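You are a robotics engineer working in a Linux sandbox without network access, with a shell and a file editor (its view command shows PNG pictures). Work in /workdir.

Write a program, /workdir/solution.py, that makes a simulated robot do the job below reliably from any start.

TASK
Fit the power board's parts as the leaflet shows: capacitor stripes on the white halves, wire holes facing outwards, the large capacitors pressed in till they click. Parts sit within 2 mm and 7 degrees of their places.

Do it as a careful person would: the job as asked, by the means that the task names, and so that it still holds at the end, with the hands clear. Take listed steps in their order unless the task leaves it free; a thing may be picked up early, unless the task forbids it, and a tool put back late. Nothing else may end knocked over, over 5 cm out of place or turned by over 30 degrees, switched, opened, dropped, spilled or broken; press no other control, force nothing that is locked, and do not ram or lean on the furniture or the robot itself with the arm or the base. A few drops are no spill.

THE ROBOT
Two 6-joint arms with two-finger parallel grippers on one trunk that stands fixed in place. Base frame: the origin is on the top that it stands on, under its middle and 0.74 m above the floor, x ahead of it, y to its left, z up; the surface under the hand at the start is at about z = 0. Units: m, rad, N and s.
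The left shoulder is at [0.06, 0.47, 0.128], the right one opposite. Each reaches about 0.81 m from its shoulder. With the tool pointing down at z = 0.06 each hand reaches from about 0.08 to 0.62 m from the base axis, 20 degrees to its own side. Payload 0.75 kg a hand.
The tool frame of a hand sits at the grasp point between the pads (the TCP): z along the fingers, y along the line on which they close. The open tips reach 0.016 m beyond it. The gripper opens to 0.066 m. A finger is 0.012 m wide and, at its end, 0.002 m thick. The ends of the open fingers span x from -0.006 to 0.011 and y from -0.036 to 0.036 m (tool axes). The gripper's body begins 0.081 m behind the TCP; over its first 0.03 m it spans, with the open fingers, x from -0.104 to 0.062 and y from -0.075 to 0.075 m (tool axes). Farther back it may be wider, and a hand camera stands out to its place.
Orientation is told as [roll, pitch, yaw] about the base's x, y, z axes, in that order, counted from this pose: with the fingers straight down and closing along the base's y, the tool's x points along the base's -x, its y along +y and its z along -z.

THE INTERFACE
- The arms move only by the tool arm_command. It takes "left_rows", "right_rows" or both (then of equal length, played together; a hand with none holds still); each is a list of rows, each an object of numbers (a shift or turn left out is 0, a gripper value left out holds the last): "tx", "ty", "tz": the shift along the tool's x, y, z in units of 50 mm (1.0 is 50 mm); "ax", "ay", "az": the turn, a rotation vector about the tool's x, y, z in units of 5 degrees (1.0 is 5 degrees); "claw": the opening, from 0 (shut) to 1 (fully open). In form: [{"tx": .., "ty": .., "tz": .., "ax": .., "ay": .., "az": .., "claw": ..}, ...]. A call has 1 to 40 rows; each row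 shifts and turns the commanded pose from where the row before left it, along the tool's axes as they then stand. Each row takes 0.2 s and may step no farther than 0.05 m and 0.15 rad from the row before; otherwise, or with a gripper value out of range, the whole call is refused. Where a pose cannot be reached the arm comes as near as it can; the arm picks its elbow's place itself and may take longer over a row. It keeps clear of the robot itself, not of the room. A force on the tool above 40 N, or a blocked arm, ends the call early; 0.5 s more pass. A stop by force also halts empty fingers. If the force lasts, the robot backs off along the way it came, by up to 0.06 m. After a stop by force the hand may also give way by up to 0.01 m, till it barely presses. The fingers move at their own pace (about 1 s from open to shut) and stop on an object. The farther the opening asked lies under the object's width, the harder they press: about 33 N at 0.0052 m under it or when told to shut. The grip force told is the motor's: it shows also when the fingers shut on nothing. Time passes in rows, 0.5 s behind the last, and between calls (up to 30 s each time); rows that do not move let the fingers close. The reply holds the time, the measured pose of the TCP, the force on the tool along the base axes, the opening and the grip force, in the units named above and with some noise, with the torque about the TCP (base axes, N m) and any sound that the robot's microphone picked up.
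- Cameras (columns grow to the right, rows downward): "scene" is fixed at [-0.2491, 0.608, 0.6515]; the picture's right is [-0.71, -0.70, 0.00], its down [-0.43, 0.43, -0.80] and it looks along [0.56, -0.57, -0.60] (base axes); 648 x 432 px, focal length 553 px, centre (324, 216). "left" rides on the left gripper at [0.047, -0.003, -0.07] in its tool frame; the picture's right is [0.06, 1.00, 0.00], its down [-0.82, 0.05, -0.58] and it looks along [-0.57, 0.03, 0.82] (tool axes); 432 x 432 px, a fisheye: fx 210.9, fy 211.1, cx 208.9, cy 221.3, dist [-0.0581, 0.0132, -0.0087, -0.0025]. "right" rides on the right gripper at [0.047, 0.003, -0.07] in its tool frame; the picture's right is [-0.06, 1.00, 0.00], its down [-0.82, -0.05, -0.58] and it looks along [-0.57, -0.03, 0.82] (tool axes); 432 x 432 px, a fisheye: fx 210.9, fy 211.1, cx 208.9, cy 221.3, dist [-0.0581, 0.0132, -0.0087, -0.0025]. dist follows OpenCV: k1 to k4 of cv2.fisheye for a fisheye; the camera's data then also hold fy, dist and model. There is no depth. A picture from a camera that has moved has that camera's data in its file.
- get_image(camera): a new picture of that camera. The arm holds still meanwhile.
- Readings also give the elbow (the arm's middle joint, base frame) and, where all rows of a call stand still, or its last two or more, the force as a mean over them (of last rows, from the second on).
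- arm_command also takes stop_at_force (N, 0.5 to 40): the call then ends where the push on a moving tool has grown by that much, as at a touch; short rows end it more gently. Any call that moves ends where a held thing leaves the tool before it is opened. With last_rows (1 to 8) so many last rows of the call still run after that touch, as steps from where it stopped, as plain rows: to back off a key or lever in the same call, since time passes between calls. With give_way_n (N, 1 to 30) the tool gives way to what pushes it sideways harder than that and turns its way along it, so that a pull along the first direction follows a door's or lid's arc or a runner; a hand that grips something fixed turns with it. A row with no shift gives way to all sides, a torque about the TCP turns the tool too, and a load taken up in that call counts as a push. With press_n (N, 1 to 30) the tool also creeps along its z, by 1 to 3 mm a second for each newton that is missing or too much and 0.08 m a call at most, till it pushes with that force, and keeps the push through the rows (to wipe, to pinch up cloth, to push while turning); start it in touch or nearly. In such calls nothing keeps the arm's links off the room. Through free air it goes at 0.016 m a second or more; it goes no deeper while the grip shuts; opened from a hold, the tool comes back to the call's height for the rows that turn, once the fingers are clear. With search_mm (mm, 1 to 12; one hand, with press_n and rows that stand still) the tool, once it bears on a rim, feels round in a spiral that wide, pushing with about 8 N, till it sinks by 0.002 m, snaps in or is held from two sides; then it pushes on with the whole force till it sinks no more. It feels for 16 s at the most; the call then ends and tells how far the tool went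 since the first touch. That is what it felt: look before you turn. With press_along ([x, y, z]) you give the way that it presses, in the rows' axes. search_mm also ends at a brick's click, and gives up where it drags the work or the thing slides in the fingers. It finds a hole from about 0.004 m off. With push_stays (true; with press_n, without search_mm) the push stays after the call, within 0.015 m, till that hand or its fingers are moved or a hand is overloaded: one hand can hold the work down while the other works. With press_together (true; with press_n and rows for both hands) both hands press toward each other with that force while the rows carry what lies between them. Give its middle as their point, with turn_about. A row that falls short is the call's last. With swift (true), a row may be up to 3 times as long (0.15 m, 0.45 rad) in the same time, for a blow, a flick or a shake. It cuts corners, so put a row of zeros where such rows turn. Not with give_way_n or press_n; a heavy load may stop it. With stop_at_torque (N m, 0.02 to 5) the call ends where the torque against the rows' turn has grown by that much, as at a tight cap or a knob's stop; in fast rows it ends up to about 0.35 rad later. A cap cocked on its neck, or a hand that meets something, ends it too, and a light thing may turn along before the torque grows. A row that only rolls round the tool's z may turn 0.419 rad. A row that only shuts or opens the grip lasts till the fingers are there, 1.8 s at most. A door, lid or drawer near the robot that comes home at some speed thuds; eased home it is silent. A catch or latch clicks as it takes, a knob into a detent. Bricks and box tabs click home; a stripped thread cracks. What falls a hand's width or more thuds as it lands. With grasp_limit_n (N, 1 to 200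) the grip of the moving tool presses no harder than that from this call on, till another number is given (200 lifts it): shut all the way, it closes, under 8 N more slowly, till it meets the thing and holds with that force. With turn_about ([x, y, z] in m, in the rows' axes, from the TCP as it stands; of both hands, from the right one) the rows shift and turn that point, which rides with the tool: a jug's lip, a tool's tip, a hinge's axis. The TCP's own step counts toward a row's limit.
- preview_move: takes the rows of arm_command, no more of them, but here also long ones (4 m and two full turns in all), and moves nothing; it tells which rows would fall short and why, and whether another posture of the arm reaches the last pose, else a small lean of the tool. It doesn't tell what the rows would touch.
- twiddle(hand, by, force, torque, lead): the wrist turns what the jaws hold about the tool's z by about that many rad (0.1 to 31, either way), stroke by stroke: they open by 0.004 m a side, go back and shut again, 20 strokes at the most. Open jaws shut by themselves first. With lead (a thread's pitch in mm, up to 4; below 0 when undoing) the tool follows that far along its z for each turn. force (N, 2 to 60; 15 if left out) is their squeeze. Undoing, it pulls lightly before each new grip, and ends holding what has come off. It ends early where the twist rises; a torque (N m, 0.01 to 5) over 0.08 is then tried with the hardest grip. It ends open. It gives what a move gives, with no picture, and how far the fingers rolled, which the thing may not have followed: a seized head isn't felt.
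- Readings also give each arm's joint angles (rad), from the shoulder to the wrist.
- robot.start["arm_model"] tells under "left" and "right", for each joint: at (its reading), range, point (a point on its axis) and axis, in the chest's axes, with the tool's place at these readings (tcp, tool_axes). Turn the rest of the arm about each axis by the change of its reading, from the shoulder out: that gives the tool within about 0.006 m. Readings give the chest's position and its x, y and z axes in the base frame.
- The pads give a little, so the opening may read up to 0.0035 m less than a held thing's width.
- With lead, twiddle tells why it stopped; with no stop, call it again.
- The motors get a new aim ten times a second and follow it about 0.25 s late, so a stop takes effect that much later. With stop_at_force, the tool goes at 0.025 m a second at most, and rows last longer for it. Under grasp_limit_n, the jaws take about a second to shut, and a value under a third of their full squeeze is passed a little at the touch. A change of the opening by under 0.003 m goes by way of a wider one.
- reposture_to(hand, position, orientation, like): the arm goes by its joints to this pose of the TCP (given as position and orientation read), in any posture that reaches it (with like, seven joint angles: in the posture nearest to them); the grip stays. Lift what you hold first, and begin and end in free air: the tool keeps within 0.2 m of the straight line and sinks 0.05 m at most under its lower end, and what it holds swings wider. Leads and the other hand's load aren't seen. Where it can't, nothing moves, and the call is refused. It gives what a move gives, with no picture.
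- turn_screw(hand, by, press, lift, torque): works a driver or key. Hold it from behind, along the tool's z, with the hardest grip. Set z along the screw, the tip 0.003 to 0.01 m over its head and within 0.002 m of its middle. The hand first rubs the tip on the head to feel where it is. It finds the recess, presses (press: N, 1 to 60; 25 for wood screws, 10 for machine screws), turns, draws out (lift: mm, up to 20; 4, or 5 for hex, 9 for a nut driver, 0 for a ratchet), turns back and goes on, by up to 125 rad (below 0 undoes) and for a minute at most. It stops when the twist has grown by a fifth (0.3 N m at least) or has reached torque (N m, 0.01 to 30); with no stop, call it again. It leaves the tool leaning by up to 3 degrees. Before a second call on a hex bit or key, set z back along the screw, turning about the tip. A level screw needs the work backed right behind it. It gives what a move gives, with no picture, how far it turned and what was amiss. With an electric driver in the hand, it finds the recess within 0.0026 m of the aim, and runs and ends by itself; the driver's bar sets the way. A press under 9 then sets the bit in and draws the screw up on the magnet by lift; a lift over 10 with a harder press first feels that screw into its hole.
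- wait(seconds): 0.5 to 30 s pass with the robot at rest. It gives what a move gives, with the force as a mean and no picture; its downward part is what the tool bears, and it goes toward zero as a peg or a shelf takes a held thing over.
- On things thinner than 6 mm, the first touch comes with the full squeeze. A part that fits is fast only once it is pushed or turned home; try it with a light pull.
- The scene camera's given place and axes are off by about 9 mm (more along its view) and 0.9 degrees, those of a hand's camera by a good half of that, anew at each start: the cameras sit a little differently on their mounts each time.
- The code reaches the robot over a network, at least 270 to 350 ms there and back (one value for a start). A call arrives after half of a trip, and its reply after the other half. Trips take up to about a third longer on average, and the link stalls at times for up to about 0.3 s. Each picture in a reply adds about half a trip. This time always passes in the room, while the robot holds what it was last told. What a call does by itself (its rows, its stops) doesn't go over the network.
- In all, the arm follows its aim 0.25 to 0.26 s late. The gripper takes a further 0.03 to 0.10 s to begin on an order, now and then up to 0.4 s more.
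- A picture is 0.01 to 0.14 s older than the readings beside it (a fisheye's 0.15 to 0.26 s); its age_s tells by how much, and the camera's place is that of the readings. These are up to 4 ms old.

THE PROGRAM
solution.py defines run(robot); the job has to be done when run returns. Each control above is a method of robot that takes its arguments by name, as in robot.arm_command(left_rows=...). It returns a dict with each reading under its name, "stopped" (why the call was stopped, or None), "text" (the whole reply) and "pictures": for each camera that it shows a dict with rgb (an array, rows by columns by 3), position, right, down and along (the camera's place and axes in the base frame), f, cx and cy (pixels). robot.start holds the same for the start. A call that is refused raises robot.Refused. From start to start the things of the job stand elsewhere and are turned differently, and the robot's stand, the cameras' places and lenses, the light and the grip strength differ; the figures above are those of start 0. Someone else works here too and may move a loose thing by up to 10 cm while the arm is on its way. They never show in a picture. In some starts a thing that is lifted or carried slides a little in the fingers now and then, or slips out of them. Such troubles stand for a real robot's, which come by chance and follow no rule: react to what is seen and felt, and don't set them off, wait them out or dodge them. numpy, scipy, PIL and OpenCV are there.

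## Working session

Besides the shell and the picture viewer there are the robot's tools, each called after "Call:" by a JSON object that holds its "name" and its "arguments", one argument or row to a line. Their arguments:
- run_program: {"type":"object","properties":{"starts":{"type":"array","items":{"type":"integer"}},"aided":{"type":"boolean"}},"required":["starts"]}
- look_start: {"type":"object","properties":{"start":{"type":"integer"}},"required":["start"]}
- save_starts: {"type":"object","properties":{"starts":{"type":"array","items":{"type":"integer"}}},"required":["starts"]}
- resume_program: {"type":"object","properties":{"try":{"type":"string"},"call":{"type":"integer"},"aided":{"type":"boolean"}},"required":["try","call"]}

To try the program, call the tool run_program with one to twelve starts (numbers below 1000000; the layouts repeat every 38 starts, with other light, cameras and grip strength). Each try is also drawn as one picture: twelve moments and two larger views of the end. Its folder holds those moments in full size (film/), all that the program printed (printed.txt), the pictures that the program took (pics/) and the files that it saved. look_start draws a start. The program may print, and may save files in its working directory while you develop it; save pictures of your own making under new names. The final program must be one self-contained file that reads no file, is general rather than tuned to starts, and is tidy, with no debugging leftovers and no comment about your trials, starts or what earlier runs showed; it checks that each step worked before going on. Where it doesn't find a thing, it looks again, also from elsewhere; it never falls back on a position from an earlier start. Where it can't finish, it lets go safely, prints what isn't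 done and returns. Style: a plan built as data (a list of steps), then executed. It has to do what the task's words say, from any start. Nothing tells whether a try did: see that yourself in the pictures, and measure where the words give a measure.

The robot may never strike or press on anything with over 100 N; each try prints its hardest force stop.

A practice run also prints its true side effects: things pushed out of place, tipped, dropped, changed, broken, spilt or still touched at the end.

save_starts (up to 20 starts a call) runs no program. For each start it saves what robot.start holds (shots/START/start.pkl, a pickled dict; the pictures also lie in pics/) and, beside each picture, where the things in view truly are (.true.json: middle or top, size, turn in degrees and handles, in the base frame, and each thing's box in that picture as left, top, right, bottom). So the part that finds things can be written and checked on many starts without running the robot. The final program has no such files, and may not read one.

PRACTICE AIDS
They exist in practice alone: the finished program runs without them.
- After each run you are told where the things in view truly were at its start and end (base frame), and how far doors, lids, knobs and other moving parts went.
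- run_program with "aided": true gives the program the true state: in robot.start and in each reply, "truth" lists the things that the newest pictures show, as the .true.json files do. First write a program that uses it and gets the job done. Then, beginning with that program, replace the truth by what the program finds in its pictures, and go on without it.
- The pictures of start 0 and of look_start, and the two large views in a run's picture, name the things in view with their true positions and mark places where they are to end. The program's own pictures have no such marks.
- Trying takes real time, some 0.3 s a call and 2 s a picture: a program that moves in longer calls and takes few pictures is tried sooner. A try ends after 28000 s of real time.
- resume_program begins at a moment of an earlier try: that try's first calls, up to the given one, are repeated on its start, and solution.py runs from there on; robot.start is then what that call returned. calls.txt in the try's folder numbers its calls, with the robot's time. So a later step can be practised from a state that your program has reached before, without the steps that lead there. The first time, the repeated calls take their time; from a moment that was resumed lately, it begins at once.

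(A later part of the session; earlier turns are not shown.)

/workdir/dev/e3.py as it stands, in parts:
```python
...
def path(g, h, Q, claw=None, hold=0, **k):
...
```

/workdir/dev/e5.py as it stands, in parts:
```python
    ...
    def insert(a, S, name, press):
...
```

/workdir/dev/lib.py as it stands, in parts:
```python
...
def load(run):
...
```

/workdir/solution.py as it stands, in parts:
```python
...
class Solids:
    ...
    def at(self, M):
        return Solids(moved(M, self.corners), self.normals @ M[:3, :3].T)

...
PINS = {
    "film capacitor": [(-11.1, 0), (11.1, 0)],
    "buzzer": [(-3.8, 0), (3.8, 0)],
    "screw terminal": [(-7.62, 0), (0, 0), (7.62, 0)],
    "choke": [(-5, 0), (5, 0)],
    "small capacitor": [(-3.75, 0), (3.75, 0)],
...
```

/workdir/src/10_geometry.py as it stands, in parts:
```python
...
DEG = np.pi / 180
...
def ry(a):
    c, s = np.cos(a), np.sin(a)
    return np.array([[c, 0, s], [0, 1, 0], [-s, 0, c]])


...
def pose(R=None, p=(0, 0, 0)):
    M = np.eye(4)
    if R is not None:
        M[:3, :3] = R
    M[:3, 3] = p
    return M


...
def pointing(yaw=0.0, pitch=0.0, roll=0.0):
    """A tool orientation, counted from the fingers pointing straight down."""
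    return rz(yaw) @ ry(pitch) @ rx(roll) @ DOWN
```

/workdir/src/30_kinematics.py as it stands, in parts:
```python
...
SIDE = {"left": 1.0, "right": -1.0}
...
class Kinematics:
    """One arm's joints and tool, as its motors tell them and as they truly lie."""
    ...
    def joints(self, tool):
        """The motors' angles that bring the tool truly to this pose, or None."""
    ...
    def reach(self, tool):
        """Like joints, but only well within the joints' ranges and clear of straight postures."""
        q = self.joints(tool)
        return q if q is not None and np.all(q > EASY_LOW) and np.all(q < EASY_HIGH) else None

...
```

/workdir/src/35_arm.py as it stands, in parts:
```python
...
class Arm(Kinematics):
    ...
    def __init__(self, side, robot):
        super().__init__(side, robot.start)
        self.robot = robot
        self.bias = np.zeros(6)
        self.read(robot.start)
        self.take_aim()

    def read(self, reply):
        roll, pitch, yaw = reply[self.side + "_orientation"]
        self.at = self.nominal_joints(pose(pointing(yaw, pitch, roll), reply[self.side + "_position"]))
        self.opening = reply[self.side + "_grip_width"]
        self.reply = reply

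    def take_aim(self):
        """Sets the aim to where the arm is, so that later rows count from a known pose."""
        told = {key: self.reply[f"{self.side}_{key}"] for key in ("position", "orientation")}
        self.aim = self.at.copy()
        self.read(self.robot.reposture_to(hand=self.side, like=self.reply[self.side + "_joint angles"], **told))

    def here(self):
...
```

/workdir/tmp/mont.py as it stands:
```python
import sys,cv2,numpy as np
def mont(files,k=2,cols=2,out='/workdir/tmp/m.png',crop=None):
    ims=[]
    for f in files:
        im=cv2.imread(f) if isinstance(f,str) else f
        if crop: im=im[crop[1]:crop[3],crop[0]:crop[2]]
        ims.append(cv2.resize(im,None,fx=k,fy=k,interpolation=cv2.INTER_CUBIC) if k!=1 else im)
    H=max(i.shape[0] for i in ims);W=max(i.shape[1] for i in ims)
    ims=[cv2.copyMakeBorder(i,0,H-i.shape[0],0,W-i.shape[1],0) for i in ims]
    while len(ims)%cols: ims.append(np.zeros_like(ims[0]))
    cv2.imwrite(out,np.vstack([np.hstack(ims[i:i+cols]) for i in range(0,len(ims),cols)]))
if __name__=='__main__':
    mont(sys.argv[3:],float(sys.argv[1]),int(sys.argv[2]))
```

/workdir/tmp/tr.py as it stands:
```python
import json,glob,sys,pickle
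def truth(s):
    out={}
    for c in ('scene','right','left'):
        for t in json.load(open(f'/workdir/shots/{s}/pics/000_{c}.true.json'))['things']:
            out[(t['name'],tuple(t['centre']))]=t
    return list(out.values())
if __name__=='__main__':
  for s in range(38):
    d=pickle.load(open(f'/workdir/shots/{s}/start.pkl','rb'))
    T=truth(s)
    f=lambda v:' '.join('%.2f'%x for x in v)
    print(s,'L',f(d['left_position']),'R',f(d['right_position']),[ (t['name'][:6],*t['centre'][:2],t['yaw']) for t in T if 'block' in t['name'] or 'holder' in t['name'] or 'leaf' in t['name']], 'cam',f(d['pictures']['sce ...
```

```bash
cd /workdir; cat src/40_board.py; cat dev/lib.py dev/rec.py dev/xh.py dev/e7.py
```

```text
# ---------------------------------------------------------------- the board

BOARD_TOP = 0.022

# Each part's pins, in mm from its middle, in its own axes.
PINS = {
    "film capacitor": [(-11.1, 0), (11.1, 0)],
    "buzzer": [(-3.8, 0), (3.8, 0)],
    "screw terminal": [(-7.62, 0), (0, 0), (7.62, 0)],
    "choke": [(-5, 0), (5, 0)],
    "small capacitor": [(-3.75, 0), (3.75, 0)],
    "power relay": [(-3.78, 11), (3.78, 11), (0, -11)],
    "transformer": [(-12.5, -10), (-12.5, 10), (12.5, -5), (12.5, 5)],
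    "heat sink": [(-13.4, 0), (-5.45, -4), (0, -4), (5.45, -4), (13.4, 0)],
    "large capacitor": [(-5, 0), (5, 0)],
}

# The leaflet, in its order: part, place on the board (mm) and turn (degrees). A capacitor's
# stripe is on its +x, a terminal's wire holes on its -y, a relay's bar on its +y.
LEAFLET = [
    ("film capacitor", -72, -14, 0),
    ("buzzer", 82, 0, 0),
    ("screw terminal", -80, -52, 0),
    ("screw terminal", -38, -52, 0),
    ("choke", -26, -4, 0),
    ("small capacitor", 12, 0, 90),
    ("small capacitor", 48, 0, -90),
    ("power relay", 2, -42, 0),
    ("power relay", 38, -42, 0),
    ("power relay", 74, -42, 0),
    ("transformer", -70, 32, 0),
    ("heat sink", 72, 42, 0),
    ("large capacitor", -16, 40, 0),
    ("large capacitor", 26, 40, 0),
]


def pin_points(name):
    return np.array([(x, y, 0) for x, y in PINS[name]]) * MM


def place_pose(x, y, degrees):
    return pose(rz(degrees * DEG), (x * MM, y * MM, 0))


HOLES = np.vstack([moved(place_pose(*place), pin_points(name)) for name, *place in LEAFLET])


def board_guesses(view):
    """Poses of green patches on the table that have about the board's size, the likeliest first."""
    step = 0.003
    xs, ys = np.arange(-0.05, 0.7, step), np.arange(-0.5, 0.5, step)
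    grid = np.stack(np.broadcast_arrays(xs, ys[:, None], BOARD_TOP), -1)
    red, green, blue = np.moveaxis(sample(view.rgb.astype(np.float32), view.pixels(grid)), -1, 0)
    mask = ((green > 1.2 * red + 5) & (green > 1.1 * blue + 5)).astype(np.uint8)
    mask = cv2.morphologyEx(cv2.morphologyEx(mask, cv2.MORPH_CLOSE, np.ones((3, 3))), cv2.MORPH_OPEN, np.ones((3, 3)))
    guesses = []
    for outline in cv2.findContours(mask, cv2.RETR_EXTERNAL, cv2.CHAIN_APPROX_SIMPLE)[0]:
        (x, y), (length, width), angle = cv2.minAreaRect(outline)
        if length < width:
            length, width, angle = width, length, angle + 90
        misfit = np.hypot(length * step - 0.2, width * step - 0.13)
        if misfit < 0.07:
            middle = (xs[0] + x * step, ys[0] + y * step, BOARD_TOP)
            guesses += [(misfit, pose(rz((angle % 180 - half) * DEG), middle)) for half in (180, 0)]
    return [M for _, M in sorted(guesses, key=lambda guess: guess[0])]


def hole_candidates(view, camera, scale, reach):
    """Pixels that look like ringed holes, for a camera's pose in the board's frame."""
    xs, ys = (np.arange(-r, r, 1 / scale) for r in reach)
    plane = np.stack([*np.meshgrid(xs, ys), np.zeros((len(ys), len(xs)))], -1) * MM
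    flat = sample(view.rgb.astype(np.float32), view.pixels(plane, camera))
    light = flat[..., 0] * 0.7 + flat[..., 1] * 0.3
    g = np.arange(-3 * scale, 3 * scale + 1) / scale
    r = np.hypot(*np.meshgrid(g, g))
    ring, core = np.exp(-((r - 1.9) / 0.6) ** 2), np.exp(-(r / 0.8) ** 2)
    score = cv2.filter2D(light, -1, ring / ring.sum() - core / core.sum())
    score /= cv2.GaussianBlur(light, (0, 0), 2 * scale) + 20
    peak = (score == cv2.dilate(score, np.ones((4 * scale + 1,) * 2))) & (score > 0.05)
    i, j = np.nonzero(peak[1:-1, 1:-1])
    best = np.argsort(-score[i + 1, j + 1])[:150]
    i, j = i[best] + 1, j[best] + 1

    def between(before, after):
        return (before - after) / np.minimum(before - 2 * score[i, j] + after, -1e-9) / 2 / scale

    x = xs[j] + between(score[i, j - 1], score[i, j + 1])
    y = ys[i] + between(score[i - 1, j], score[i + 1, j])
    return np.c_[x, y, 0 * x] * MM


def fit_camera(view, camera, points, uv):
    """The camera's pose that shows these points at these pixels, and the fit's information."""
    for _ in range(6):
        now = view.pixels(points, camera)
        J = np.stack([(view.pixels(points, camera @ from_twist(d)) - now).ravel() / 1e-6
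                      for d in np.eye(6) * 1e-6], 1)
        miss = np.linalg.norm(uv - now, axis=1)
        weight = np.repeat(1 / (1 + (miss / max(0.25, 2 * np.median(miss))) ** 2), 2)
        information = J.T @ (J * weight[:, None]) + np.eye(6)
        camera = camera @ from_twist(np.linalg.solve(information, J.T @ (weight * (uv - now).ravel())))
    return camera, information / 0.15 ** 2


def match_holes(view, camera, found, guess, tolerances):
    """Pairs holes with candidates ever more tightly. Gives the camera, information and count."""
    uv, information, count = view.pixels(found, camera), None, 0
    for tolerance in tolerances:
        distance, index = cKDTree(found).query(guess)
        paired = distance < tolerance * MM
        count = paired.sum()
        if count < 7:
            return camera, None, 0
        camera, information = fit_camera(view, camera, HOLES[paired], uv[index[paired]])
        d = view.rays(uv, camera)
        found, guess = camera[:3, 3] - d * (camera[2, 3] / d[:, 2:]), HOLES
    return camera, information, count


def register_board(view, camera, doubt):
    """The camera's pose in the board's frame, from a guess that is off by up to doubt (m)."""
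    if doubt > 0.002:
        found = hole_candidates(view, camera, 2, np.array([100, 65]) + doubt / MM)
        if len(found) < 7:
            return camera, None, 0
        tree, options = cKDTree(found), []
        wide = doubt > 0.015
        for angle in np.arange(-12, 13, 2) * DEG if wide else (-2 * DEG, 0, 2 * DEG):
            for size in (0.88, 0.92, 0.96, 1, 1.04, 1.08, 1.13) if wide else (0.96, 1, 1.04):
                pattern = size * HOLES @ rz(angle).T
                moves = (found[:, None] - pattern).reshape(-1, 3)
                moves = moves[np.linalg.norm(moves, axis=1) < doubt]
                if len(moves):
                    votes = cKDTree(moves).query_ball_point(moves, 0.0025, return_length=True)
                    guess = pattern + moves[votes.argmax()]
                    options.append((np.exp(-(tree.query(guess)[0] / 0.0025) ** 2).sum(), guess))
        options.sort(key=lambda option: -option[0])
        tried = [match_holes(view, camera, found, guess, (3.5, 3, 2.5, 2, 1.2, 0.8))
                 for _, guess in options[:6]]
        camera, information, count = max(tried, key=lambda t: t[2], default=(camera, None, 0))
        if not count:
            return camera, None, 0
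    found = hole_candidates(view, camera, 3, (95, 60))
    return match_holes(view, camera, found, HOLES, (2, 1, 0.7))


class Calibration:
    """Finds the board's pose and both arms' errors from the hand cameras' views of the board."""

    UNSTEADY = np.diag(np.repeat([0.001, 0.0002], 3) ** 2)

    def __init__(self, arms, board):
        self.arms, self.board, self.sightings = arms, board, []

    def add(self, view, doubt, least=14):
        camera, information, count = register_board(view, inverse(self.board) @ view.pose, doubt)
        if count < least:
            return False
        root = np.linalg.cholesky(np.linalg.inv(np.linalg.inv(information) + self.UNSTEADY)).T
        self.sightings.append((view.arm, view.joints, inverse(camera), root))
        self.solve()
        return True

    def solve(self):
        def misses(x):
            self._set(x)
            back = inverse(self.board)
            seen = [root @ to_twist(from_board @ back @ arm.camera(q))
                    for arm, q, from_board, root in self.sightings]
            return np.concatenate(seen + [arm.errors / arm.SPREAD for arm in self.arms])

        yaw = rotvec(self.board[:3, :3])[2]
        x = np.concatenate([[*self.board[:2, 3], yaw]] + [arm.errors for arm in self.arms])
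        self.fit = least_squares(misses, x, loss="soft_l1", f_scale=2.5, x_scale=0.01, max_nfev=12, ftol=1e-4)
        self._set(self.fit.x)

    def _set(self, x):
        self.board = pose(rz(x[2]), (x[0], x[1], BOARD_TOP))
        for arm, errors in zip(self.arms, np.split(x[3:], len(self.arms))):
            arm.set_errors(errors.copy())

import glob as _g, os as _o
_o.environ.setdefault('OPENBLAS_NUM_THREADS','1')
for _f in sorted(_g.glob('/workdir/src/*.py')): exec(compile(open(_f).read(),_f,'exec'))
import sys,glob,json,pickle
sys.path.insert(0,'/workdir/tmp')
from mont import mont
from tr import truth
np.set_printoptions(precision=3,suppress=True,linewidth=200)
def save(name,im,k=1):
    if k!=1: im=cv2.resize(im,None,fx=k,fy=k,interpolation=cv2.INTER_CUBIC)
    cv2.imwrite('/workdir/tmp/'+name+'.png',np.ascontiguousarray(im[...,::-1] if im.ndim==3 else im))
def load_old(run):
    L=pickle.load(open(f'/workdir/runs/{run}/log.pkl','rb')); out=[]; last=L['start']
    K={h:Kinematics(h,L['start']) for h in SIDE}
    for e in L['log']:
        if e['kind']=='pic':
            v=View(e['rep']['pictures'][e['cam']]); v.read=last; v.tag=e.get('tag'); v.truth=e['rep'].get('truth'); out.append(v); v.name=e['cam']
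            if e['cam'] in K:
                v.arm=K[e['cam']]; v.joints=v.arm.nominal_joints(v.told@inverse(v.arm.told_mount)); v.opening=last[e['cam']+'_grip_width']
        else: last=e['rep']
    return L,K,out
def load(run):
    L=pickle.load(open(f'/workdir/runs/{run}/log.pkl','rb')); out=[]; last=L['start']
    K={h:Kinematics(h,L['start']) for h in SIDE}
    for h in K:
        if 'errors' in L['extra']: K[h].set_errors(L['extra']['errors'][h])
    for i,e in enumerate(L['log']):
        if e['kind']=='pic':
            v=View(e['rep']['pictures'][e['cam']]); v.read=last; v.tag=e.get('tag'); v.truth=e['rep'].get('truth'); out.append(v); v.name=e['cam']; v.call=i+1; v.hands=e.get('hands')
            if e['cam'] in K:
                v.arm=K[e['cam']]; v.joints=v.arm.nominal_joints(v.told@inverse(v.arm.told_mount)); v.opening=last[e['cam']+'_grip_width']; v.pose=v.arm.camera(v.joints)
        else: last=e['rep']
    return L,K,out
def gam(im,g=0.6): return np.clip((im/255.)**g*255,0,255).astype(np.uint8)
def crop(v,c,half=0.035,n=300,camera=None):
    M=v.pose if camera is None else camera
    c=np.array(c,float); z=unit(c-M[:3,3]); x=unit(M[:3,0]-z*(z@M[:3,0])); y=np.cross(z,x)
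    a,b=np.meshgrid(*[np.linspace(-half,half,n)]*2)
    uv=v.pixels(c+a[...,None]*x+b[...,None]*y,M).astype(np.float32)
    return cv2.remap(v.rgb,uv[...,0],uv[...,1],cv2.INTER_CUBIC)
def sheet(ims,cols,k=1): mont([np.ascontiguousarray(i[...,::-1]) for i in ims],k,cols)

import pickle as _pickle
class Recorder:
    def __init__(s, robot): s._r = robot; s.start = robot.start; s.Refused = robot.Refused; s.log = []; s.last = robot.start; s.tag = None; s.extra = {}
    def __getattr__(s, name):
        def call(**k):
            rep = getattr(s._r, name)(**k); s.last = {**s.last, **rep}
            s.log.append(dict(kind='pic' if name == 'get_image' else name, args=k, rep=rep, cam=k.get('camera'), tag=s.tag)); return rep
        return call
    def dump(s): _pickle.dump(dict(start=s.start, log=s.log, extra=s.extra), open('log.pkl', 'wb'))
np.set_printoptions(precision=2, suppress=True, linewidth=200)
def run(robot):
    r = Recorder(robot)
    try: main(r)
    finally: r.dump()

_follow = Arm.follow
def _logged(self, path, *a, **k):
    q0, aim0, b = self.at.copy(), self.aim.copy(), self.bias.copy(); rep = _follow(self, path, *a, **k)
    self.robot.extra.setdefault('moves', []).append((self.side, q0, aim0, np.array(path), self.aim.copy(), self.at.copy(), b, k)); return rep
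Arm.follow = _logged
_look = Arm.look
def _look2(self):
    v = _look(self); r = self.robot
    r.log[-1].update(pose=v.pose, hands={h: (a.here(), a.opening, a.at.copy()) for h, a in getattr(r, 'arms_', {}).items()}); return v
Arm.look = _look2
def sounds(rep): return [l for l in rep['text'].split('\n') if not l.startswith(('left_', 'right_', 'chest', 'clock', 'left joints', 'right joints'))]
def slanted(side, tilt, roll, p, yaw=0):
    return pose(rz(yaw * DEG) @ rx(-SIDE[side] * tilt * DEG) @ pointing((roll - 90 * SIDE[side]) * DEG), p)
class X:
    def __init__(s, r):
        s.r = r; s.arms = r.arms_ = {h: Arm(h, r) for h in SIDE}; s.low = box((-100, 900), (-400, 500), (0, 55))
        s.leaf = prism(rectangle((440, 800), (-800, 260), 0), rectangle((633, 800), (-800, 260), 265))
    def other(s, a): return s.arms['left' if a.side == 'right' else 'right']
    def obstacles(s, a, low=True):
        o = s.other(a); return TABLE + POST + s.leaf + together(o.bodies(o.at, hand(o.opening))) + o.base + (s.low if low else Solids())
    def go(s, a, M, low=True, **k):
        q = a.reach(M); way = find_way(a, q, hand(max(a.opening, k.get('opening', 0))), s.obstacles(a, low)); return a.follow(way, **k)
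    def line(s, a, B, step=0.01, **k): return a.follow(a.straight_line(a.here(), B, step), **k)
    def park(s, a): s.go(a, pose(pointing(), (0.3, 0.40 * SIDE[a.side], 0.22)))
    def calibrate(s):
        r = s.r; r.tag = 'cal'; C = None
        for a in s.arms.values(): s.park(a)
        for a in s.arms.values():
            g = a.sign; s.go(a, pose(pointing(g * 90 * DEG) @ ry(20 * DEG), (0.25, -g * 0.02, 0.2)), rest=3); v = a.look()
            for B in board_guesses(v):
                if C is None: T = Calibration(list(s.arms.values()), B)
                else: T = C
                ok = T.add(v, 0.02 if C is None else 0.06); print(a.side, B[:2, 3], ok)
                if ok: C = T; break
            b = C.board[:3, 3]; n = 1
            for yaw, pitch, roll, d, dx, dy in ((150, 20, 0, .09, 0, -.04), (110, -10, 15, .11, 0, .02), (70, 25, -20, .1, -.02, -.04), (30, -15, 20, .09, .02, 0), (0, 10, 0, .13, 0, -.03), (20, 30, 10, .08, 0, -.05), (-80, 0, 35, .1, 0, -.03)):
                R = pointing(g * yaw * DEG, pitch * DEG, roll * g * DEG); B = pose(R, np.array([b[0] + dx, b[1] + g * dy, .02]) - R @ [-0.45, 0, 0.89] * d); B[2, 3] = max(B[2, 3], 0.085)
                if a.reach(B) is not None: s.go(a, B, rest=3); ok = C.add(a.look(), 0.03 if n < 2 else 0.014); n += ok
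            print(a.side, n, C.board[:2, 3]); s.park(a)
        r.tag = None; r.extra['errors'] = {h: a.errors for h, a in s.arms.items()}; r.extra['board'] = C.board; s.C = C
        b = [t for e in r.log for t in e['rep'].get('truth', []) if 'holder' in t['name']]
        b = b[0]['centre'] if b else [0.025 + np.round((C.board[0, 3] - 0.025) / .05) * .05, 0.03 + np.round((C.board[1, 3] - 0.03) / .05) * .05]
        s.W = C.board @ inverse(pose(rz(-np.pi / 2), (b[0], b[1], BOARD_TOP)))
    def true(s, name, near, src=None):
        t = min([t for t in (src or s.r.last['truth']) if t['name'] == name], key=lambda t: np.linalg.norm(np.array(t['centre'])[:2] - near[:2]))
        return s.W @ pose(rz(t['yaw'] * DEG), np.array(t['centre']) + [0, 0, 0.0055 - t['size'][2] / 2]), t
def main(r):
    x = X(r); L, R = x.arms['left'], x.arms['right']
    has = lambda n, p: any(t['name'] == n and np.hypot(t['centre'][0] - p[0], t['centre'][1] - p[1]) < 0.003 for t in r.start['truth'])
    ALL = [[('large capacitor', (0.209, 0.181)), ('large capacitor', (0.312, 0.257)), ('screw terminal', (0.423, 0.254))],
           [('power relay', (0.316, -0.234)), ('small capacitor', (0.248, 0.321))],
           [('small capacitor', (0.282, 0.219)), ('large capacitor', (0.389, 0.214)), ('film capacitor', (0.455, 0.29))],
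           [('heat sink', (0.274, -0.236)), ('film capacitor', (0.24, 0.324)), ('large capacitor', (0.37, 0.33))]]
    jobs = [j for j in ALL if has(*j[0])][0]
    x.calibrate()
    def blocks(): return [t for t in r.last['truth'] if 'parts block' in t['name']]
    for name, near in jobs:
        a = L if near[1] > 0 else R; o = x.other(a); near = np.array(near)
        x.go(a, pose(pointing(), (*(near - [0.02, 0]), 0.13)), rest=1); r.tag = ('look', name); a.look(); a.read(r.wait(seconds=0.5))
        P, t = x.true(name, near); Hh = t['size'][2] - 0.0055
        def state(what): t = x.true(name, near)[1]; print('  ', what, t['centre'], t.get('tilt'), [(b['centre'], b['tilt']) for b in blocks()], a.reply[a.side + '_contact_force'][2], a.reply[o.side + '_contact_force'][2], a.opening, sounds(a.reply))
        gy = 90 if name == 'power relay' else 0
        opts = [pose(pointing((gy + k) * DEG), (0, 0, Hh + 0.016 - min(Hh - 0.004, 0.022))) @ shift(x=-0.004) for k in ((0, 180) if 'l cap' not in name and 'e cap' not in name else range(0, 360, 45))]
        b = min(blocks(), key=lambda b: abs(b['centre'][1] - near[1])); B = x.W @ pose(rz(b['yaw'] * DEG), b['centre']); half = np.array(b['size'][:2]) / 2
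        things = together([box((-20, 20), (-20, 20), (0, t['foot_top_z'][1] * 1e3)).at(shift(*t['centre'][:2])) for t in r.last['truth'] if t['name'] in PINS]) + box((-120, 120), (-72, 72), (-22, 6)).at(x.C.board)
        best = None; p = moved(inverse(B), P[:3, 3])[:2]
        for G in opts:
            q = a.reach(P @ G)
            if q is None: continue
            obs = TABLE + things + x.leaf + together(a.bodies(q, hand(0.045))) + together(a.bodies(a.reach(shift(z=0.03) @ P @ G), hand(0.045)))
            for u in np.linspace(-1, 1, 7) * (half[0] - 0.012):
                for v in np.linspace(-1, 1, 7) * (half[1] - 0.012):
                    h = np.array([u, v]); lever = min(min((half - h) / (half - p).clip(1e-3)), min((half + h) / (half + p).clip(1e-3)))
                    if best and lever < best[0]: continue
                    tip = moved(B, [u, v, 0.006]); d = tip - o.shoulder; az = np.arctan2(d[1], d[0]) - o.sign * np.pi / 2
                    for tilt, roll in itertools.product((15, 25, 35, 45, 52), (0, 90, -90)):
                        H = slanted(o.side, tilt, roll, tip, az / DEG) @ shift(x=-0.005, z=-0.016); qo = o.reach(H)
                        if qo is not None and o.reach(shift(z=0.02) @ H) is not None and clearance(o, qo, hand(0.0), obs) > 0.005 and (not best or lever > best[0]): best = (lever, G, H, tilt, roll); break
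        print(name, 'lever', best and (best[0], best[3:]))
        if not best: continue
        _, G, H, _, _ = best; T = P @ G
        x.go(a, shift(z=0.045) @ T, low=False, opening=0.045, rest=1); x.line(a, T, rest=1); a.settle(T, within(2, 1.2, 1.5), tries=2); a.grip(0); state('grasped')
        way = find_way(o, o.reach(shift(z=0.02) @ H), hand(0.0), x.obstacles(o, False) + things); o.grip(0); o.follow(way); x.line(o, shift(z=0.004) @ H, rest=1); x.line(o, shift(z=-0.016) @ H, step=0.004, free=False); state('held down')
        for z in (3, 6, 9, 12, 16, 20, 25):
            x.line(a, shift(z=z * MM) @ T, step=0.003, free=False, rest=1); state('pull %d %.1f' % (z, (a.here() - T)[2, 3] * 1e3))
            if (a.here() - T)[2, 3] > 0.012: break
        x.line(o, shift(z=0.025) @ H, free=False); state('let go'); x.low = things; x.park(o)
        if any(b['centre'][2] > 0.007 for b in blocks()): x.line(a, T, step=0.004, free=False)
        else:
            D = T.copy(); D[:2, 3] = (0.15, near[1] + 0.02); D[2, 3] -= 0.0065; x.line(a, shift(z=0.07) @ T)
            if a.reach(D) is not None:
                x.go(a, shift(z=0.03) @ D); x.line(a, D, step=0.004, rest=1); near = D[:2, 3]; T = D
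                for z in (6, 12, 18, 24): x.line(a, shift(z=-z * MM) @ T, step=0.003, free=False, rest=1); state('push %d %.1f' % (z, (a.here() - T)[2, 3] * 1e3))
                x.line(a, T, free=False)
        a.grip(0.045); x.line(a, shift(z=0.07) @ T); x.low = box((-100, 900), (-400, 500), (0, 55)); x.park(a); o.grip(0.066)
```

```bash
cd /workdir/dev; cat > t.py <<'EOF'
from lib import *
exec(open('xh.py').read())
S=pickle.load(open('/workdir/shots/0/start.pkl','rb'))
K={h:Kinematics(h,S) for h in SIDE}
for h,a in K.items():
    g=a.sign
    for lean in (-30,-20,-10,0,10,20):
        for name,R in (('post',pointing(g*90*DEG)@ry(lean*DEG)),):
            M=pose(R,(0.25,-g*0.02,0.2)); q=a.joints(M); cam=M@a.mount
            hit=cam[:3,3]-cam[:3,2]*(cam[2,3]/cam[2,2])
            print(h,lean,a.reach(M) is not None,q,hit)
EOF
python t.py; ls /workdir/shots/0 /workdir/shots/0/pics
```

```text
left -30 True [ 1.074  0.143  1.573  0.292  0.976 -0.606] [ 0.266 -0.413  0.   ]
left -20 True [ 1.109  0.233  1.4    0.164  1.199 -0.498] [ 0.262 -0.269  0.   ]
left -10 True [ 1.142  0.343  1.207  0.073  1.433 -0.433] [ 0.26  -0.182  0.   ]
left 0 True [ 1.171  0.476  0.986 -0.     1.679 -0.4  ] [ 0.259 -0.122  0.   ]
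left 10 True [ 1.197  0.645  0.709 -0.068  1.95  -0.394] [ 0.258 -0.075  0.   ]
left 20 False None [ 0.257 -0.035  0.   ]
right -30 True [ 1.073  0.142  1.575  0.292  0.976 -0.607] [ 0.268  0.413 -0.   ]
right -20 True [ 1.108  0.232  1.401  0.165  1.198 -0.498] [0.263 0.268 0.   ]
right -10 True [ 1.141  0.342  1.209  0.073  1.432 -0.434] [0.261 0.182 0.   ]
right 0 True [ 1.171  0.475  0.989  0.     1.678 -0.4  ] [0.259 0.121 0.   ]
right 10 True [ 1.197  0.642  0.713 -0.068  1.948 -0.394] [0.259 0.074 0.   ]
right 20 False None [0.258 0.035 0.   ]
/workdir/shots/0:
pics
start.pkl

/workdir/shots/0/pics:
000_left.json
000_left.png
000_left.true.json
000_right.json
000_right.png
000_right.true.json
000_scene.json
000_scene.png
000_scene.true.json
```

View /workdir/start0/pics/000_scene.png

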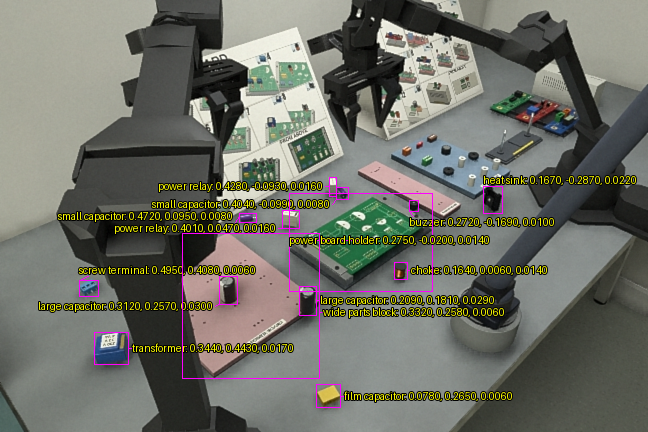

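```bash
cd /workdir/dev; sed -i 's/pose(pointing(g \* 90 \* DEG) @ ry(20 \* DEG), (0.25, -g \* 0.02, 0.2))/pose(pointing(g * 90 * DEG), (0.25, -g * 0.09, 0.16))/' xh.py
python - <<'EOF'
import re
p='/workdir/src/35_arm.py'; s=open(p).read()
old='''        self.aim = self.at.copy()
        self.read(self.robot.reposture_to(hand=self.side, like=self.reply[self.side + "_joint angles"], **told))
'''
new='''        try:
            reply = self.robot.reposture_to(hand=self.side, like=self.reply[self.side + "_joint angles"], **told)
        except self.robot.Refused:
            return
        self.aim = self.at.copy()
        self.read(reply)
'''
assert old in s
s=s.replace(old,new).replace('''        self.read(robot.start)
        self.take_aim()''','''        self.read(robot.start)
        self.aim = self.at.copy()
        self.take_aim()''')
open(p,'w').write(s)
EOF
cat ../src/*.py rec.py xh.py e7.py > ../solution.py; python -c "import ast;ast.parse(open('/workdir/solution.py').read())"; cat dry.py; python - <<'EOF'
import sys; sys.path.insert(0,'/workdir/dev')
from lib import *
for s in (0,5,6,4):
    print(s,[(t['name'],t['centre']) for t in truth(s).values() if t['name'] in PINS and t['foot_top_z'][0]>0.004] if isinstance(truth(s),dict) else [(t['name'],t['centre']) for t in truth(s) if t['name'] in PINS and t['foot_top_z'][0]>0.004])
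EOF
```

```text
import sys,pickle,runpy,os
sys.path.insert(0,'/workdir/tmp'); os.chdir('/tmp')
from tr import truth
class R:
    def __init__(s,n): s.start=pickle.load(open(f'/workdir/shots/{n}/start.pkl','rb')); s.n=0; s.start['truth']=truth(n); s.rows=0
    def __getattr__(s,k):
        def f(**a): s.n+=1; s.rows+=len(a.get('left_rows',a.get('right_rows',[]))); return dict(s.start)
        return f
for n in sys.argv[1:]:
    r=R(n)
    runpy.run_path('/workdir/solution.py')['run'](r)
    print(n,r.n,r.rows)
0 [('screw terminal', [0.423, 0.254, 0.019]), ('large capacitor', [0.312, 0.257, 0.03]), ('large capacitor', [0.209, 0.181, 0.029])]
5 [('small capacitor', [0.248, 0.321, 0.023]), ('power relay', [0.316, -0.234, 0.023])]
6 [('buzzer', [0.342, -0.271, 0.016]), ('film capacitor', [0.455, 0.29, 0.019]), ('small capacitor', [0.282, 0.219, 0.022]), ('large capacitor', [0.389, 0.214, 0.03])]
4 [('film capacitor', [0.24, 0.324, 0.019]), ('heat sink', [0.274, -0.236, 0.028]), ('large capacitor', [0.37, 0.33, 0.03])]
```

Call:
{"name": "run_program", "arguments": {
  "starts": [0,5,6,4],
  "aided": true
}}

```text
start 0: the program ran to its end; ended at 225 s after 113 calls; force stops 1, the hardest at 44 N; side effects: none; picture: runs/013_start0/film.png
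truly, at the start (base frame, m): buzzer middle [0.272, -0.169, 0.01], turned -128.0 degrees; film capacitor middle [0.078, 0.265, 0.006], turned -108.0 degrees; screw terminal middle [0.495, 0.408, 0.006], turned -89.0 degrees; screw terminal middle [0.423, 0.254, 0.019], turned 36.0 degrees; choke middle [0.164, 0.006, 0.014], turned 80.0 degrees; small capacitor middle [0.404, -0.099, 0.008], turned 71.0 degrees; small capacitor middle [0.472, 0.095, 0.008], turned -31.0 degrees; power relay middle [0.428, -0.093, 0.016], turned -129.0 degrees; power relay middle [0.401, 0.047, 0.016], turned 122.0 degrees; power relay middle [0.485, 0.291, 0.016], turned 133.0 degrees; transformer middle [0.344, 0.443, 0.017], turned 58.0 degrees; heat sink middle [0.167, -0.287, 0.022], turned 161.0 degrees; large capacitor middle [0.312, 0.257, 0.03], turned 82.0 degrees; large capacitor middle [0.209, 0.181, 0.029], turned 27.0 degrees; power board holder middle [0.275, -0.02, 0.014], turned -90.0 degrees; wide parts block middle [0.332, 0.258, 0.006], turned -90.0 degrees
truly, at the end (base frame, m): buzzer middle [0.272, -0.169, 0.01], turned -128.0 degrees; film capacitor middle [0.078, 0.265, 0.006], turned -108.0 degrees; screw terminal middle [0.495, 0.408, 0.006], turned -89.0 degrees; screw terminal middle [0.141, 0.281, 0.006], turned 42.0 degrees; choke middle [0.164, 0.006, 0.014], turned 80.0 degrees; small capacitor middle [0.404, -0.099, 0.008], turned 71.0 degrees; small capacitor middle [0.472, 0.095, 0.008], turned -31.0 degrees; power relay middle [0.428, -0.093, 0.016], turned -129.0 degrees; power relay middle [0.401, 0.047, 0.016], turned 122.0 degrees; power relay middle [0.485, 0.291, 0.016], turned 133.0 degrees; transformer middle [0.344, 0.443, 0.017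], turned 58.0 degrees; heat sink middle [0.167, -0.287, 0.022], turned 161.0 degrees; large capacitor middle [0.31, 0.261, 0.032], turned 97.0 degrees; large capacitor middle [0.206, 0.183, 0.029], turned 29.0 degrees; spacer middle [0.293, -0.363, 0.025], turned -90.0 degrees; thumb nut middle [0.293, -0.411, 0.021], turned -90.0 degrees
[0.21, 0.182, 0.031] 2 [([0.334, 0.259, 0.007], 0)] -13.2 13.8 0.0235 []
   pull 9 3.3 [0.21, 0.183, 0.033] 1 [([0.334, 0.259, 0.008], 1)] -15.8 15.7 0.0235 []
   pull 12 6.3 [0.21, 0.183, 0.036] 1 [([0.334, 0.259, 0.009], 1)] -14.7 14.9 0.0235 []
   pull 16 10.2 [0.211, 0.183, 0.04] 1 [([0.334, 0.26, 0.011], 2)] -14.8 16.0 0.0235 []
   pull 20 14.6 [0.211, 0.184, 0.044] 1 [([0.334, 0.26, 0.012], 3)] -13.4 17.4 0.0235 []
   let go [0.211, 0.183, 0.048] 1 [([0.334, 0.259, 0.014], 4)] -13.4 17.4 0.0235 []
large capacitor lever (np.float64(0.11749328146866991), (35, -90))
   grasped [0.31, 0.26, 0.03] 0 [([0.331, 0.26, 0.006], 0)] -0.2 0.4 0.0235 []
   held down [0.309, 0.261, 0.031] 0 [([0.33, 0.261, 0.006], 0)] -0.2 0.4 0.0235 []
   pull 3 2.5 [0.31, 0.261, 0.031] 1 [([0.33, 0.261, 0.006], 0)] 6.3 16.7 0.0235 []
   pull 6 3.7 [0.31, 0.261, 0.031] 2 [([0.33, 0.261, 0.007], 1)] -10.9 17.3 0.0235 []
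   pull 9 4.6 [0.31, 0.261, 0.032] 1 [([0.33, 0.262, 0.007], 1)] -11.2 11.5 0.0235 []
   pull 12 6.5 [0.309, 0.262, 0.034] 2 [([0.329, 0.263, 0.009], 1)] -13.4 9.9 0.0235 []
   pull 16 10.2 [0.309, 0.262, 0.036] 3 [([0.328, 0.264, 0.011], 3)] -15.2 15.6 0.0235 []
   pull 20 13.5 [0.308, 0.262, 0.039] 4 [([0.328, 0.264, 0.013], 4)] -9.9 15.9 0.0235 []
   let go [0.31, 0.26, 0.042] 3 [([0.329, 0.262, 0.015], 3)] -9.9 15.9 0.0235 []
screw terminal lever (np.float64(0.39568326051931724), (45, 0))
   grasped [0.424, 0.263, 0.022] 27 [([0.329, 0.262, 0.006], 0)] 4.7 -0.1 0.0115 []
   held down [0.424, 0.263, 0.022] 27 [([0.329, 0.262, 0.006], 0)] 4.7 -0.1 0.0115 []
   pull 3 2.0 [0.426, 0.263, 0.025] 27 [([0.329, 0.262, 0.006], 0)] -4.5 13.0 0.0112 []
   pull 6 4.6 [0.426, 0.263, 0.028] 27 [([0.329, 0.262, 0.006], 0)] -3.9 12.8 0.0112 []
   pull 9 8.5 [0.428, 0.261, 0.032] 27 [([0.329, 0.262, 0.006], 0)] -3.5 12.0 0.0112 []
   pull 12 10.9 [0.424, 0.264, 0.034] 27 [([0.329, 0.262, 0.006], 0)] -2.2 12.6 0.0112 []
   pull 16 15.6 [0.426, 0.262, 0.039] 27 [([0.329, 0.262, 0.006], 0)] -3.9 12.6 0.0112 []
   let go [0.426, 0.261, 0.039] 27 [([0.329, 0.262, 0.006], 0)] -3.9 12.6 0.0112 []
   push 6 -4.2 [0.149, 0.271, 0.013] 27 [([0.329, 0.262, 0.006], 0)] 19.9 -0.7 0.0112 []
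   push 12 -6.3 [0.149, 0.269, 0.013] 20 [([0.329, 0.262, 0.006], 0)] 30.7 -0.6 0.0115 []
   push 18 -11.4 [0.147, 0.265, 0.011] 1 [([0.329, 0.262, 0.006], 0)] 23.9 -0.2 0.0112 []
   push 24 -13.5 [0.147, 0.265, 0.012] 1 [([0.329, 0.262, 0.006], 0)] 5.1 0.7 0.0112 ['stops so far: 1, the hardest at 44 N']

start 5: the program ran to its end; ended at 117 s after 61 calls; force stops 1, the hardest at 56 N; side effects: none; picture: runs/013_start5/film.png
truly, at the start (base frame, m): buzzer middle [0.39, -0.117, 0.01], turned 18.0 degrees; film capacitor middle [0.406, 0.108, 0.006], turned -120.0 degrees; screw terminal middle [0.378, 0.019, 0.006], turned -116.0 degrees; screw terminal middle [0.154, 0.335, 0.006], turned -12.0 degrees; choke middle [0.186, 0.191, 0.01], turned -87.0 degrees; small capacitor middle [0.394, -0.175, 0.008], turned 147.0 degrees; small capacitor middle [0.248, 0.321, 0.023], turned 20.0 degrees; power relay middle [0.316, -0.234, 0.023], turned -127.0 degrees; power relay middle [0.374, 0.405, 0.016], turned -118.0 degrees; power relay middle [0.238, 0.412, 0.016], turned -146.0 degrees; transformer middle [0.147, 0.261, 0.017], turned 160.0 degrees; heat sink middle [0.113, -0.135, 0.007], turned 72.0 degrees; large capacitor middle [0.158, 0.054, 0.013], turned -68.0 degrees; large capacitor middle [0.618, 0.249, 0.013], turned 15.0 degrees; clock module middle [0.409, -0.411, 0.017], turned -90.0 degrees; control knob middle [0.351, -0.387, 0.022], turned -90.0 degrees
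truly, at the end (base frame, m): buzzer middle [0.39, -0.117, 0.01], turned 18.0 degrees; film capacitor middle [0.406, 0.108, 0.006], turned -120.0 degrees; screw terminal middle [0.378, 0.019, 0.006], turned -116.0 degrees; screw terminal middle [0.154, 0.335, 0.006], turned -12.0 degrees; choke middle [0.186, 0.191, 0.01], turned -87.0 degrees; small capacitor middle [0.394, -0.175, 0.008], turned 147.0 degrees; small capacitor middle [0.248, 0.32, 0.023], turned 21.0 degrees; power relay middle [0.315, -0.234, 0.025], turned -127.0 degrees; power relay middle [0.374, 0.405, 0.016], turned -118.0 degrees; power relay middle [0.238, 0.412, 0.016], turned -146.0 degrees; transformer middle [0.147, 0.261, 0.017], turned 160.0 degrees; heat sink middle [0.113, -0.135, 0.007], turned 72.0 degrees; large capacitor middle [0.158, 0.054, 0.013], turned -68.0 degrees; large capacitor middle [0.618, 0.249, 0.013], turned 15.0 degrees; thumb nut middle [0.293, -0.411, 0.021], turned -90.0 degrees; spacer middle [0.293, -0.363, 0.025], turned -90.0 degrees
left [ 0.27 -0.03] True
left 7 [ 0.26 -0.03]
right [ 0.29 -0.03] True
right 7 [ 0.27 -0.02]
power relay lever None
small capacitor lever (np.float64(0.08121903165230988), (15, 0))
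   grasped [0.248, 0.321, 0.023] 0 [([0.333, 0.257, 0.006], 0)] 2.9 0.4 0.0145 []
   held down [0.248, 0.321, 0.022] 0 [] 2.9 0.4 0.0145 []
   pull 3 3.9 [0.248, 0.32, 0.027] 0 [] -9.6 6.0 0.0145 ['stops so far: 1, the hardest at 56 N']
   pull 6 6.2 [0.248, 0.32, 0.03] 0 [] -9.4 5.8 0.0145 ['stops so far: 1, the hardest at 56 N']
   pull 9 10.0 [0.248, 0.32, 0.033] 0 [] -9.2 7.1 0.0145 ['stops so far: 1, the hardest at 56 N']
   pull 12 12.5 [0.249, 0.32, 0.036] 0 [] -8.5 6.1 0.0145 ['stops so far: 1, the hardest at 56 N']
   let go [0.249, 0.32, 0.037] 1 [] -8.5 6.1 0.0145 ['stops so far: 1, the hardest at 56 N']

start 6: the program crashed; ended at 11 s after 6 calls; force stops 0; side effects: none; picture: runs/013_start6/film.png
truly, at the start (base frame, m): buzzer middle [0.342, -0.271, 0.016], turned 4.0 degrees; film capacitor middle [0.455, 0.29, 0.019], turned 119.0 degrees; screw terminal middle [0.369, -0.104, 0.006], turned -100.0 degrees; screw terminal middle [0.312, 0.095, 0.006], turned -147.0 degrees; choke middle [0.119, 0.188, 0.014], turned -127.0 degrees; small capacitor middle [0.412, -0.142, 0.008], turned -17.0 degrees; small capacitor middle [0.282, 0.219, 0.022], turned -179.0 degrees; power relay middle [0.451, -0.075, 0.016], turned 137.0 degrees; power relay middle [0.427, 0.038, 0.016], turned 162.0 degrees; power relay middle [0.295, 0.375, 0.016], turned -54.0 degrees; transformer middle [0.184, 0.383, 0.017], turned -67.0 degrees; heat sink middle [0.504, -0.25, 0.007], turned 168.0 degrees; large capacitor middle [0.389, 0.214, 0.03], turned 119.0 degrees; large capacitor middle [0.112, 0.024, 0.013], turned -133.0 degrees; power board holder middle [0.275, -0.07, 0.014], turned -90.0 degrees; leaflet middle [0.588, 0.011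, 0.133], turned -89.0 degrees
truly, at the end (base frame, m): buzzer middle [0.342, -0.271, 0.016], turned 4.0 degrees; film capacitor middle [0.455, 0.29, 0.019], turned 119.0 degrees; screw terminal middle [0.369, -0.104, 0.006], turned -100.0 degrees; screw terminal middle [0.312, 0.095, 0.006], turned -147.0 degrees; choke middle [0.119, 0.188, 0.014], turned -127.0 degrees; small capacitor middle [0.412, -0.142, 0.008], turned -17.0 degrees; small capacitor middle [0.282, 0.219, 0.022], turned -179.0 degrees; power relay middle [0.451, -0.075, 0.016], turned 137.0 degrees; power relay middle [0.427, 0.038, 0.016], turned 162.0 degrees; power relay middle [0.295, 0.375, 0.016], turned -54.0 degrees; transformer middle [0.184, 0.383, 0.017], turned -67.0 degrees; large capacitor middle [0.389, 0.214, 0.03], turned 119.0 degrees; large capacitor middle [0.112, 0.024, 0.013], turned -133.0 degrees; spacer middle [0.293, -0.413, 0.025], turned -90.0 degrees; thumb nut middle [0.293, -0.365, 0.021], turned -90.0 degrees; spacer middle [0.235, -0.413, 0.025], turned -90.0 degrees
left [ 0.25 -0.07] False
left [ 0.25 -0.07] False
Traceback (most recent call last):
  File "solution.py", line 747, in run
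    try: main(r)
         ~~~~^^^
  File "solution.py", line 804, in main
    x.calibrate()
    ~~~~~~~~~~~^^
  File "solution.py", line 784, in calibrate
    b = C.board[:3, 3]; n = 1
        ^^^^^^^
AttributeError: 'NoneType' object has no attribute 'board'

start 4: the program crashed; ended at 74 s after 37 calls; force stops 0; side effects: none; picture: runs/013_start4/film.png
truly, at the start (base frame, m): buzzer middle [0.46, 0.012, 0.01], turned 163.0 degrees; film capacitor middle [0.24, 0.324, 0.019], turned 78.0 degrees; screw terminal middle [0.422, -0.026, 0.006], turned -170.0 degrees; screw terminal middle [0.0, 0.168, 0.006], turned -65.0 degrees; choke middle [0.39, 0.117, 0.014], turned -165.0 degrees; small capacitor middle [0.139, -0.144, 0.008], turned 64.0 degrees; small capacitor middle [0.483, 0.223, 0.008], turned -125.0 degrees; power relay middle [0.43, -0.136, 0.016], turned 53.0 degrees; power relay middle [0.125, 0.122, 0.016], turned 1.0 degrees; power relay middle [0.244, 0.424, 0.016], turned -107.0 degrees; transformer middle [0.338, 0.425, 0.017], turned 74.0 degrees; heat sink middle [0.274, -0.236, 0.028], turned 6.0 degrees; large capacitor middle [0.462, 0.387, 0.013], turned 36.0 degrees; large capacitor middle [0.37, 0.33, 0.03], turned 26.0 degrees; clock module middle [0.409, -0.411, 0.017], turned -90.0 degrees; control knob middle [0.351, -0.387, 0.022], turned -90.0 degrees
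truly, at the end (base frame, m): buzzer middle [0.46, 0.012, 0.01], turned 163.0 degrees; film capacitor middle [0.24, 0.324, 0.019], turned 78.0 degrees; screw terminal middle [0.422, -0.026, 0.006], turned -170.0 degrees; screw terminal middle [0.0, 0.168, 0.006], turned -65.0 degrees; choke middle [0.39, 0.117, 0.014], turned -165.0 degrees; small capacitor middle [0.139, -0.144, 0.008], turned 64.0 degrees; small capacitor middle [0.483, 0.223, 0.008], turned -125.0 degrees; power relay middle [0.43, -0.136, 0.016], turned 53.0 degrees; power relay middle [0.125, 0.122, 0.016], turned 1.0 degrees; power relay middle [0.244, 0.424, 0.016], turned -107.0 degrees; transformer middle [0.338, 0.425, 0.017], turned 74.0 degrees; heat sink middle [0.274, -0.236, 0.028], turned 6.0 degrees; large capacitor middle [0.462, 0.387, 0.013], turned 36.0 degrees; large capacitor middle [0.37, 0.33, 0.03], turned 26.0 degrees; spacer middle [0.235, -0.315, 0.025], turned -90.0 degrees; thumb nut middle [0.293, -0.315, 0.021], turned -90.0 degrees
left [0.28 0.  ] True
left 7 [ 0.28 -0.02]
right [ 0.27 -0.02] True
right 7 [ 0.28 -0.02]
Traceback (most recent call last):
  File "solution.py", line 747, in run
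    try: main(r)
         ~~~~^^^
  File "solution.py", line 813, in main
    b = min(blocks(), key=lambda b: abs(b['centre'][1] - near[1])); B = x.W @ pose(rz(b['yaw'] * DEG), b['centre']); half = np.array(b['size'][:2]) / 2
ValueError: min() iterable argument is empty
```

```bash
cd /workdir; head -20 runs/013_start0/printed.txt; ls runs/013_start0 runs/013_start0/film; tail -30 runs/013_start5/calls.txt | cut -c1-200
```

```text
left [ 0.27 -0.03] True
left 7 [ 0.28 -0.02]
right [ 0.27 -0.02] True
right 7 [ 0.27 -0.02]
large capacitor lever (np.float64(0.34894772572980304), (35, -90))
   grasped [0.209, 0.18, 0.029] 2 [([0.332, 0.258, 0.006], 0)] 7.3 1.6 0.0235 []
   held down [0.209, 0.18, 0.029] 2 [([0.332, 0.258, 0.006], 0)] 7.3 1.6 0.0235 []
   pull 3 0.2 [0.21, 0.181, 0.03] 2 [([0.333, 0.258, 0.007], 0)] -12.5 15.0 0.0235 []
   pull 6 1.3 [0.21, 0.182, 0.031] 2 [([0.334, 0.259, 0.007], 0)] -13.2 13.8 0.0235 []
   pull 9 3.3 [0.21, 0.183, 0.033] 1 [([0.334, 0.259, 0.008], 1)] -15.8 15.7 0.0235 []
   pull 12 6.3 [0.21, 0.183, 0.036] 1 [([0.334, 0.259, 0.009], 1)] -14.7 14.9 0.0235 []
   pull 16 10.2 [0.211, 0.183, 0.04] 1 [([0.334, 0.26, 0.011], 2)] -14.8 16.0 0.0235 []
   pull 20 14.6 [0.211, 0.184, 0.044] 1 [([0.334, 0.26, 0.012], 3)] -13.4 17.4 0.0235 []
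   let go [0.211, 0.183, 0.048] 1 [([0.334, 0.259, 0.014], 4)] -13.4 17.4 0.0235 []
large capacitor lever (np.float64(0.11749328146866991), (35, -90))
   grasped [0.31, 0.26, 0.03] 0 [([0.331, 0.26, 0.006], 0)] -0.2 0.4 0.0235 []
   held down [0.309, 0.261, 0.031] 0 [([0.33, 0.261, 0.006], 0)] -0.2 0.4 0.0235 []
   pull 3 2.5 [0.31, 0.261, 0.031] 1 [([0.33, 0.261, 0.006], 0)] 6.3 16.7 0.0235 []
   pull 6 3.7 [0.31, 0.261, 0.031] 2 [([0.33, 0.261, 0.007], 1)] -10.9 17.3 0.0235 []
   pull 9 4.6 [0.31, 0.261, 0.032] 1 [([0.33, 0.262, 0.007], 1)] -11.2 11.5 0.0235 []
runs/013_start0:
calls.txt
film
film.png
log.pkl
pics
printed.txt
solution.py

runs/013_start0/film:
00_0s.png
01_23s.png
02_34s.png
03_60s.png
04_73s.png
05_93s.png
06_106s.png
07_131s.png
08_147s.png
09_175s.png
10_196s.png
11_225s.png
32 68.5 s arm_command
33 68.8 s get_image
34 72.1 s arm_command
35 74.2 s arm_command
36 74.7 s get_image
37 76.2 s wait
38 78.5 s arm_command
39 78.8 s get_image
40 80.4 s wait
41 82.3 s arm_command
42 84.4 s arm_command
43 85.6 s arm_command
44 87.0 s arm_command
45 88.5 s arm_command
46 90.5 s arm_command
47 93.2 s arm_command
48 94.8 s arm_command
49 96.5 s arm_command
50 97.6 s reposture_to
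51 99.2 s arm_command
52 100.5 s arm_command
53 102.0 s arm_command
54 103.3 s arm_command
55 104.9 s arm_command
56 107.8 s arm_command
57 109.6 s arm_command
58 111.1 s arm_command
59 113.6 s arm_command
60 115.4 s arm_command
61 117.3 s arm_command
```

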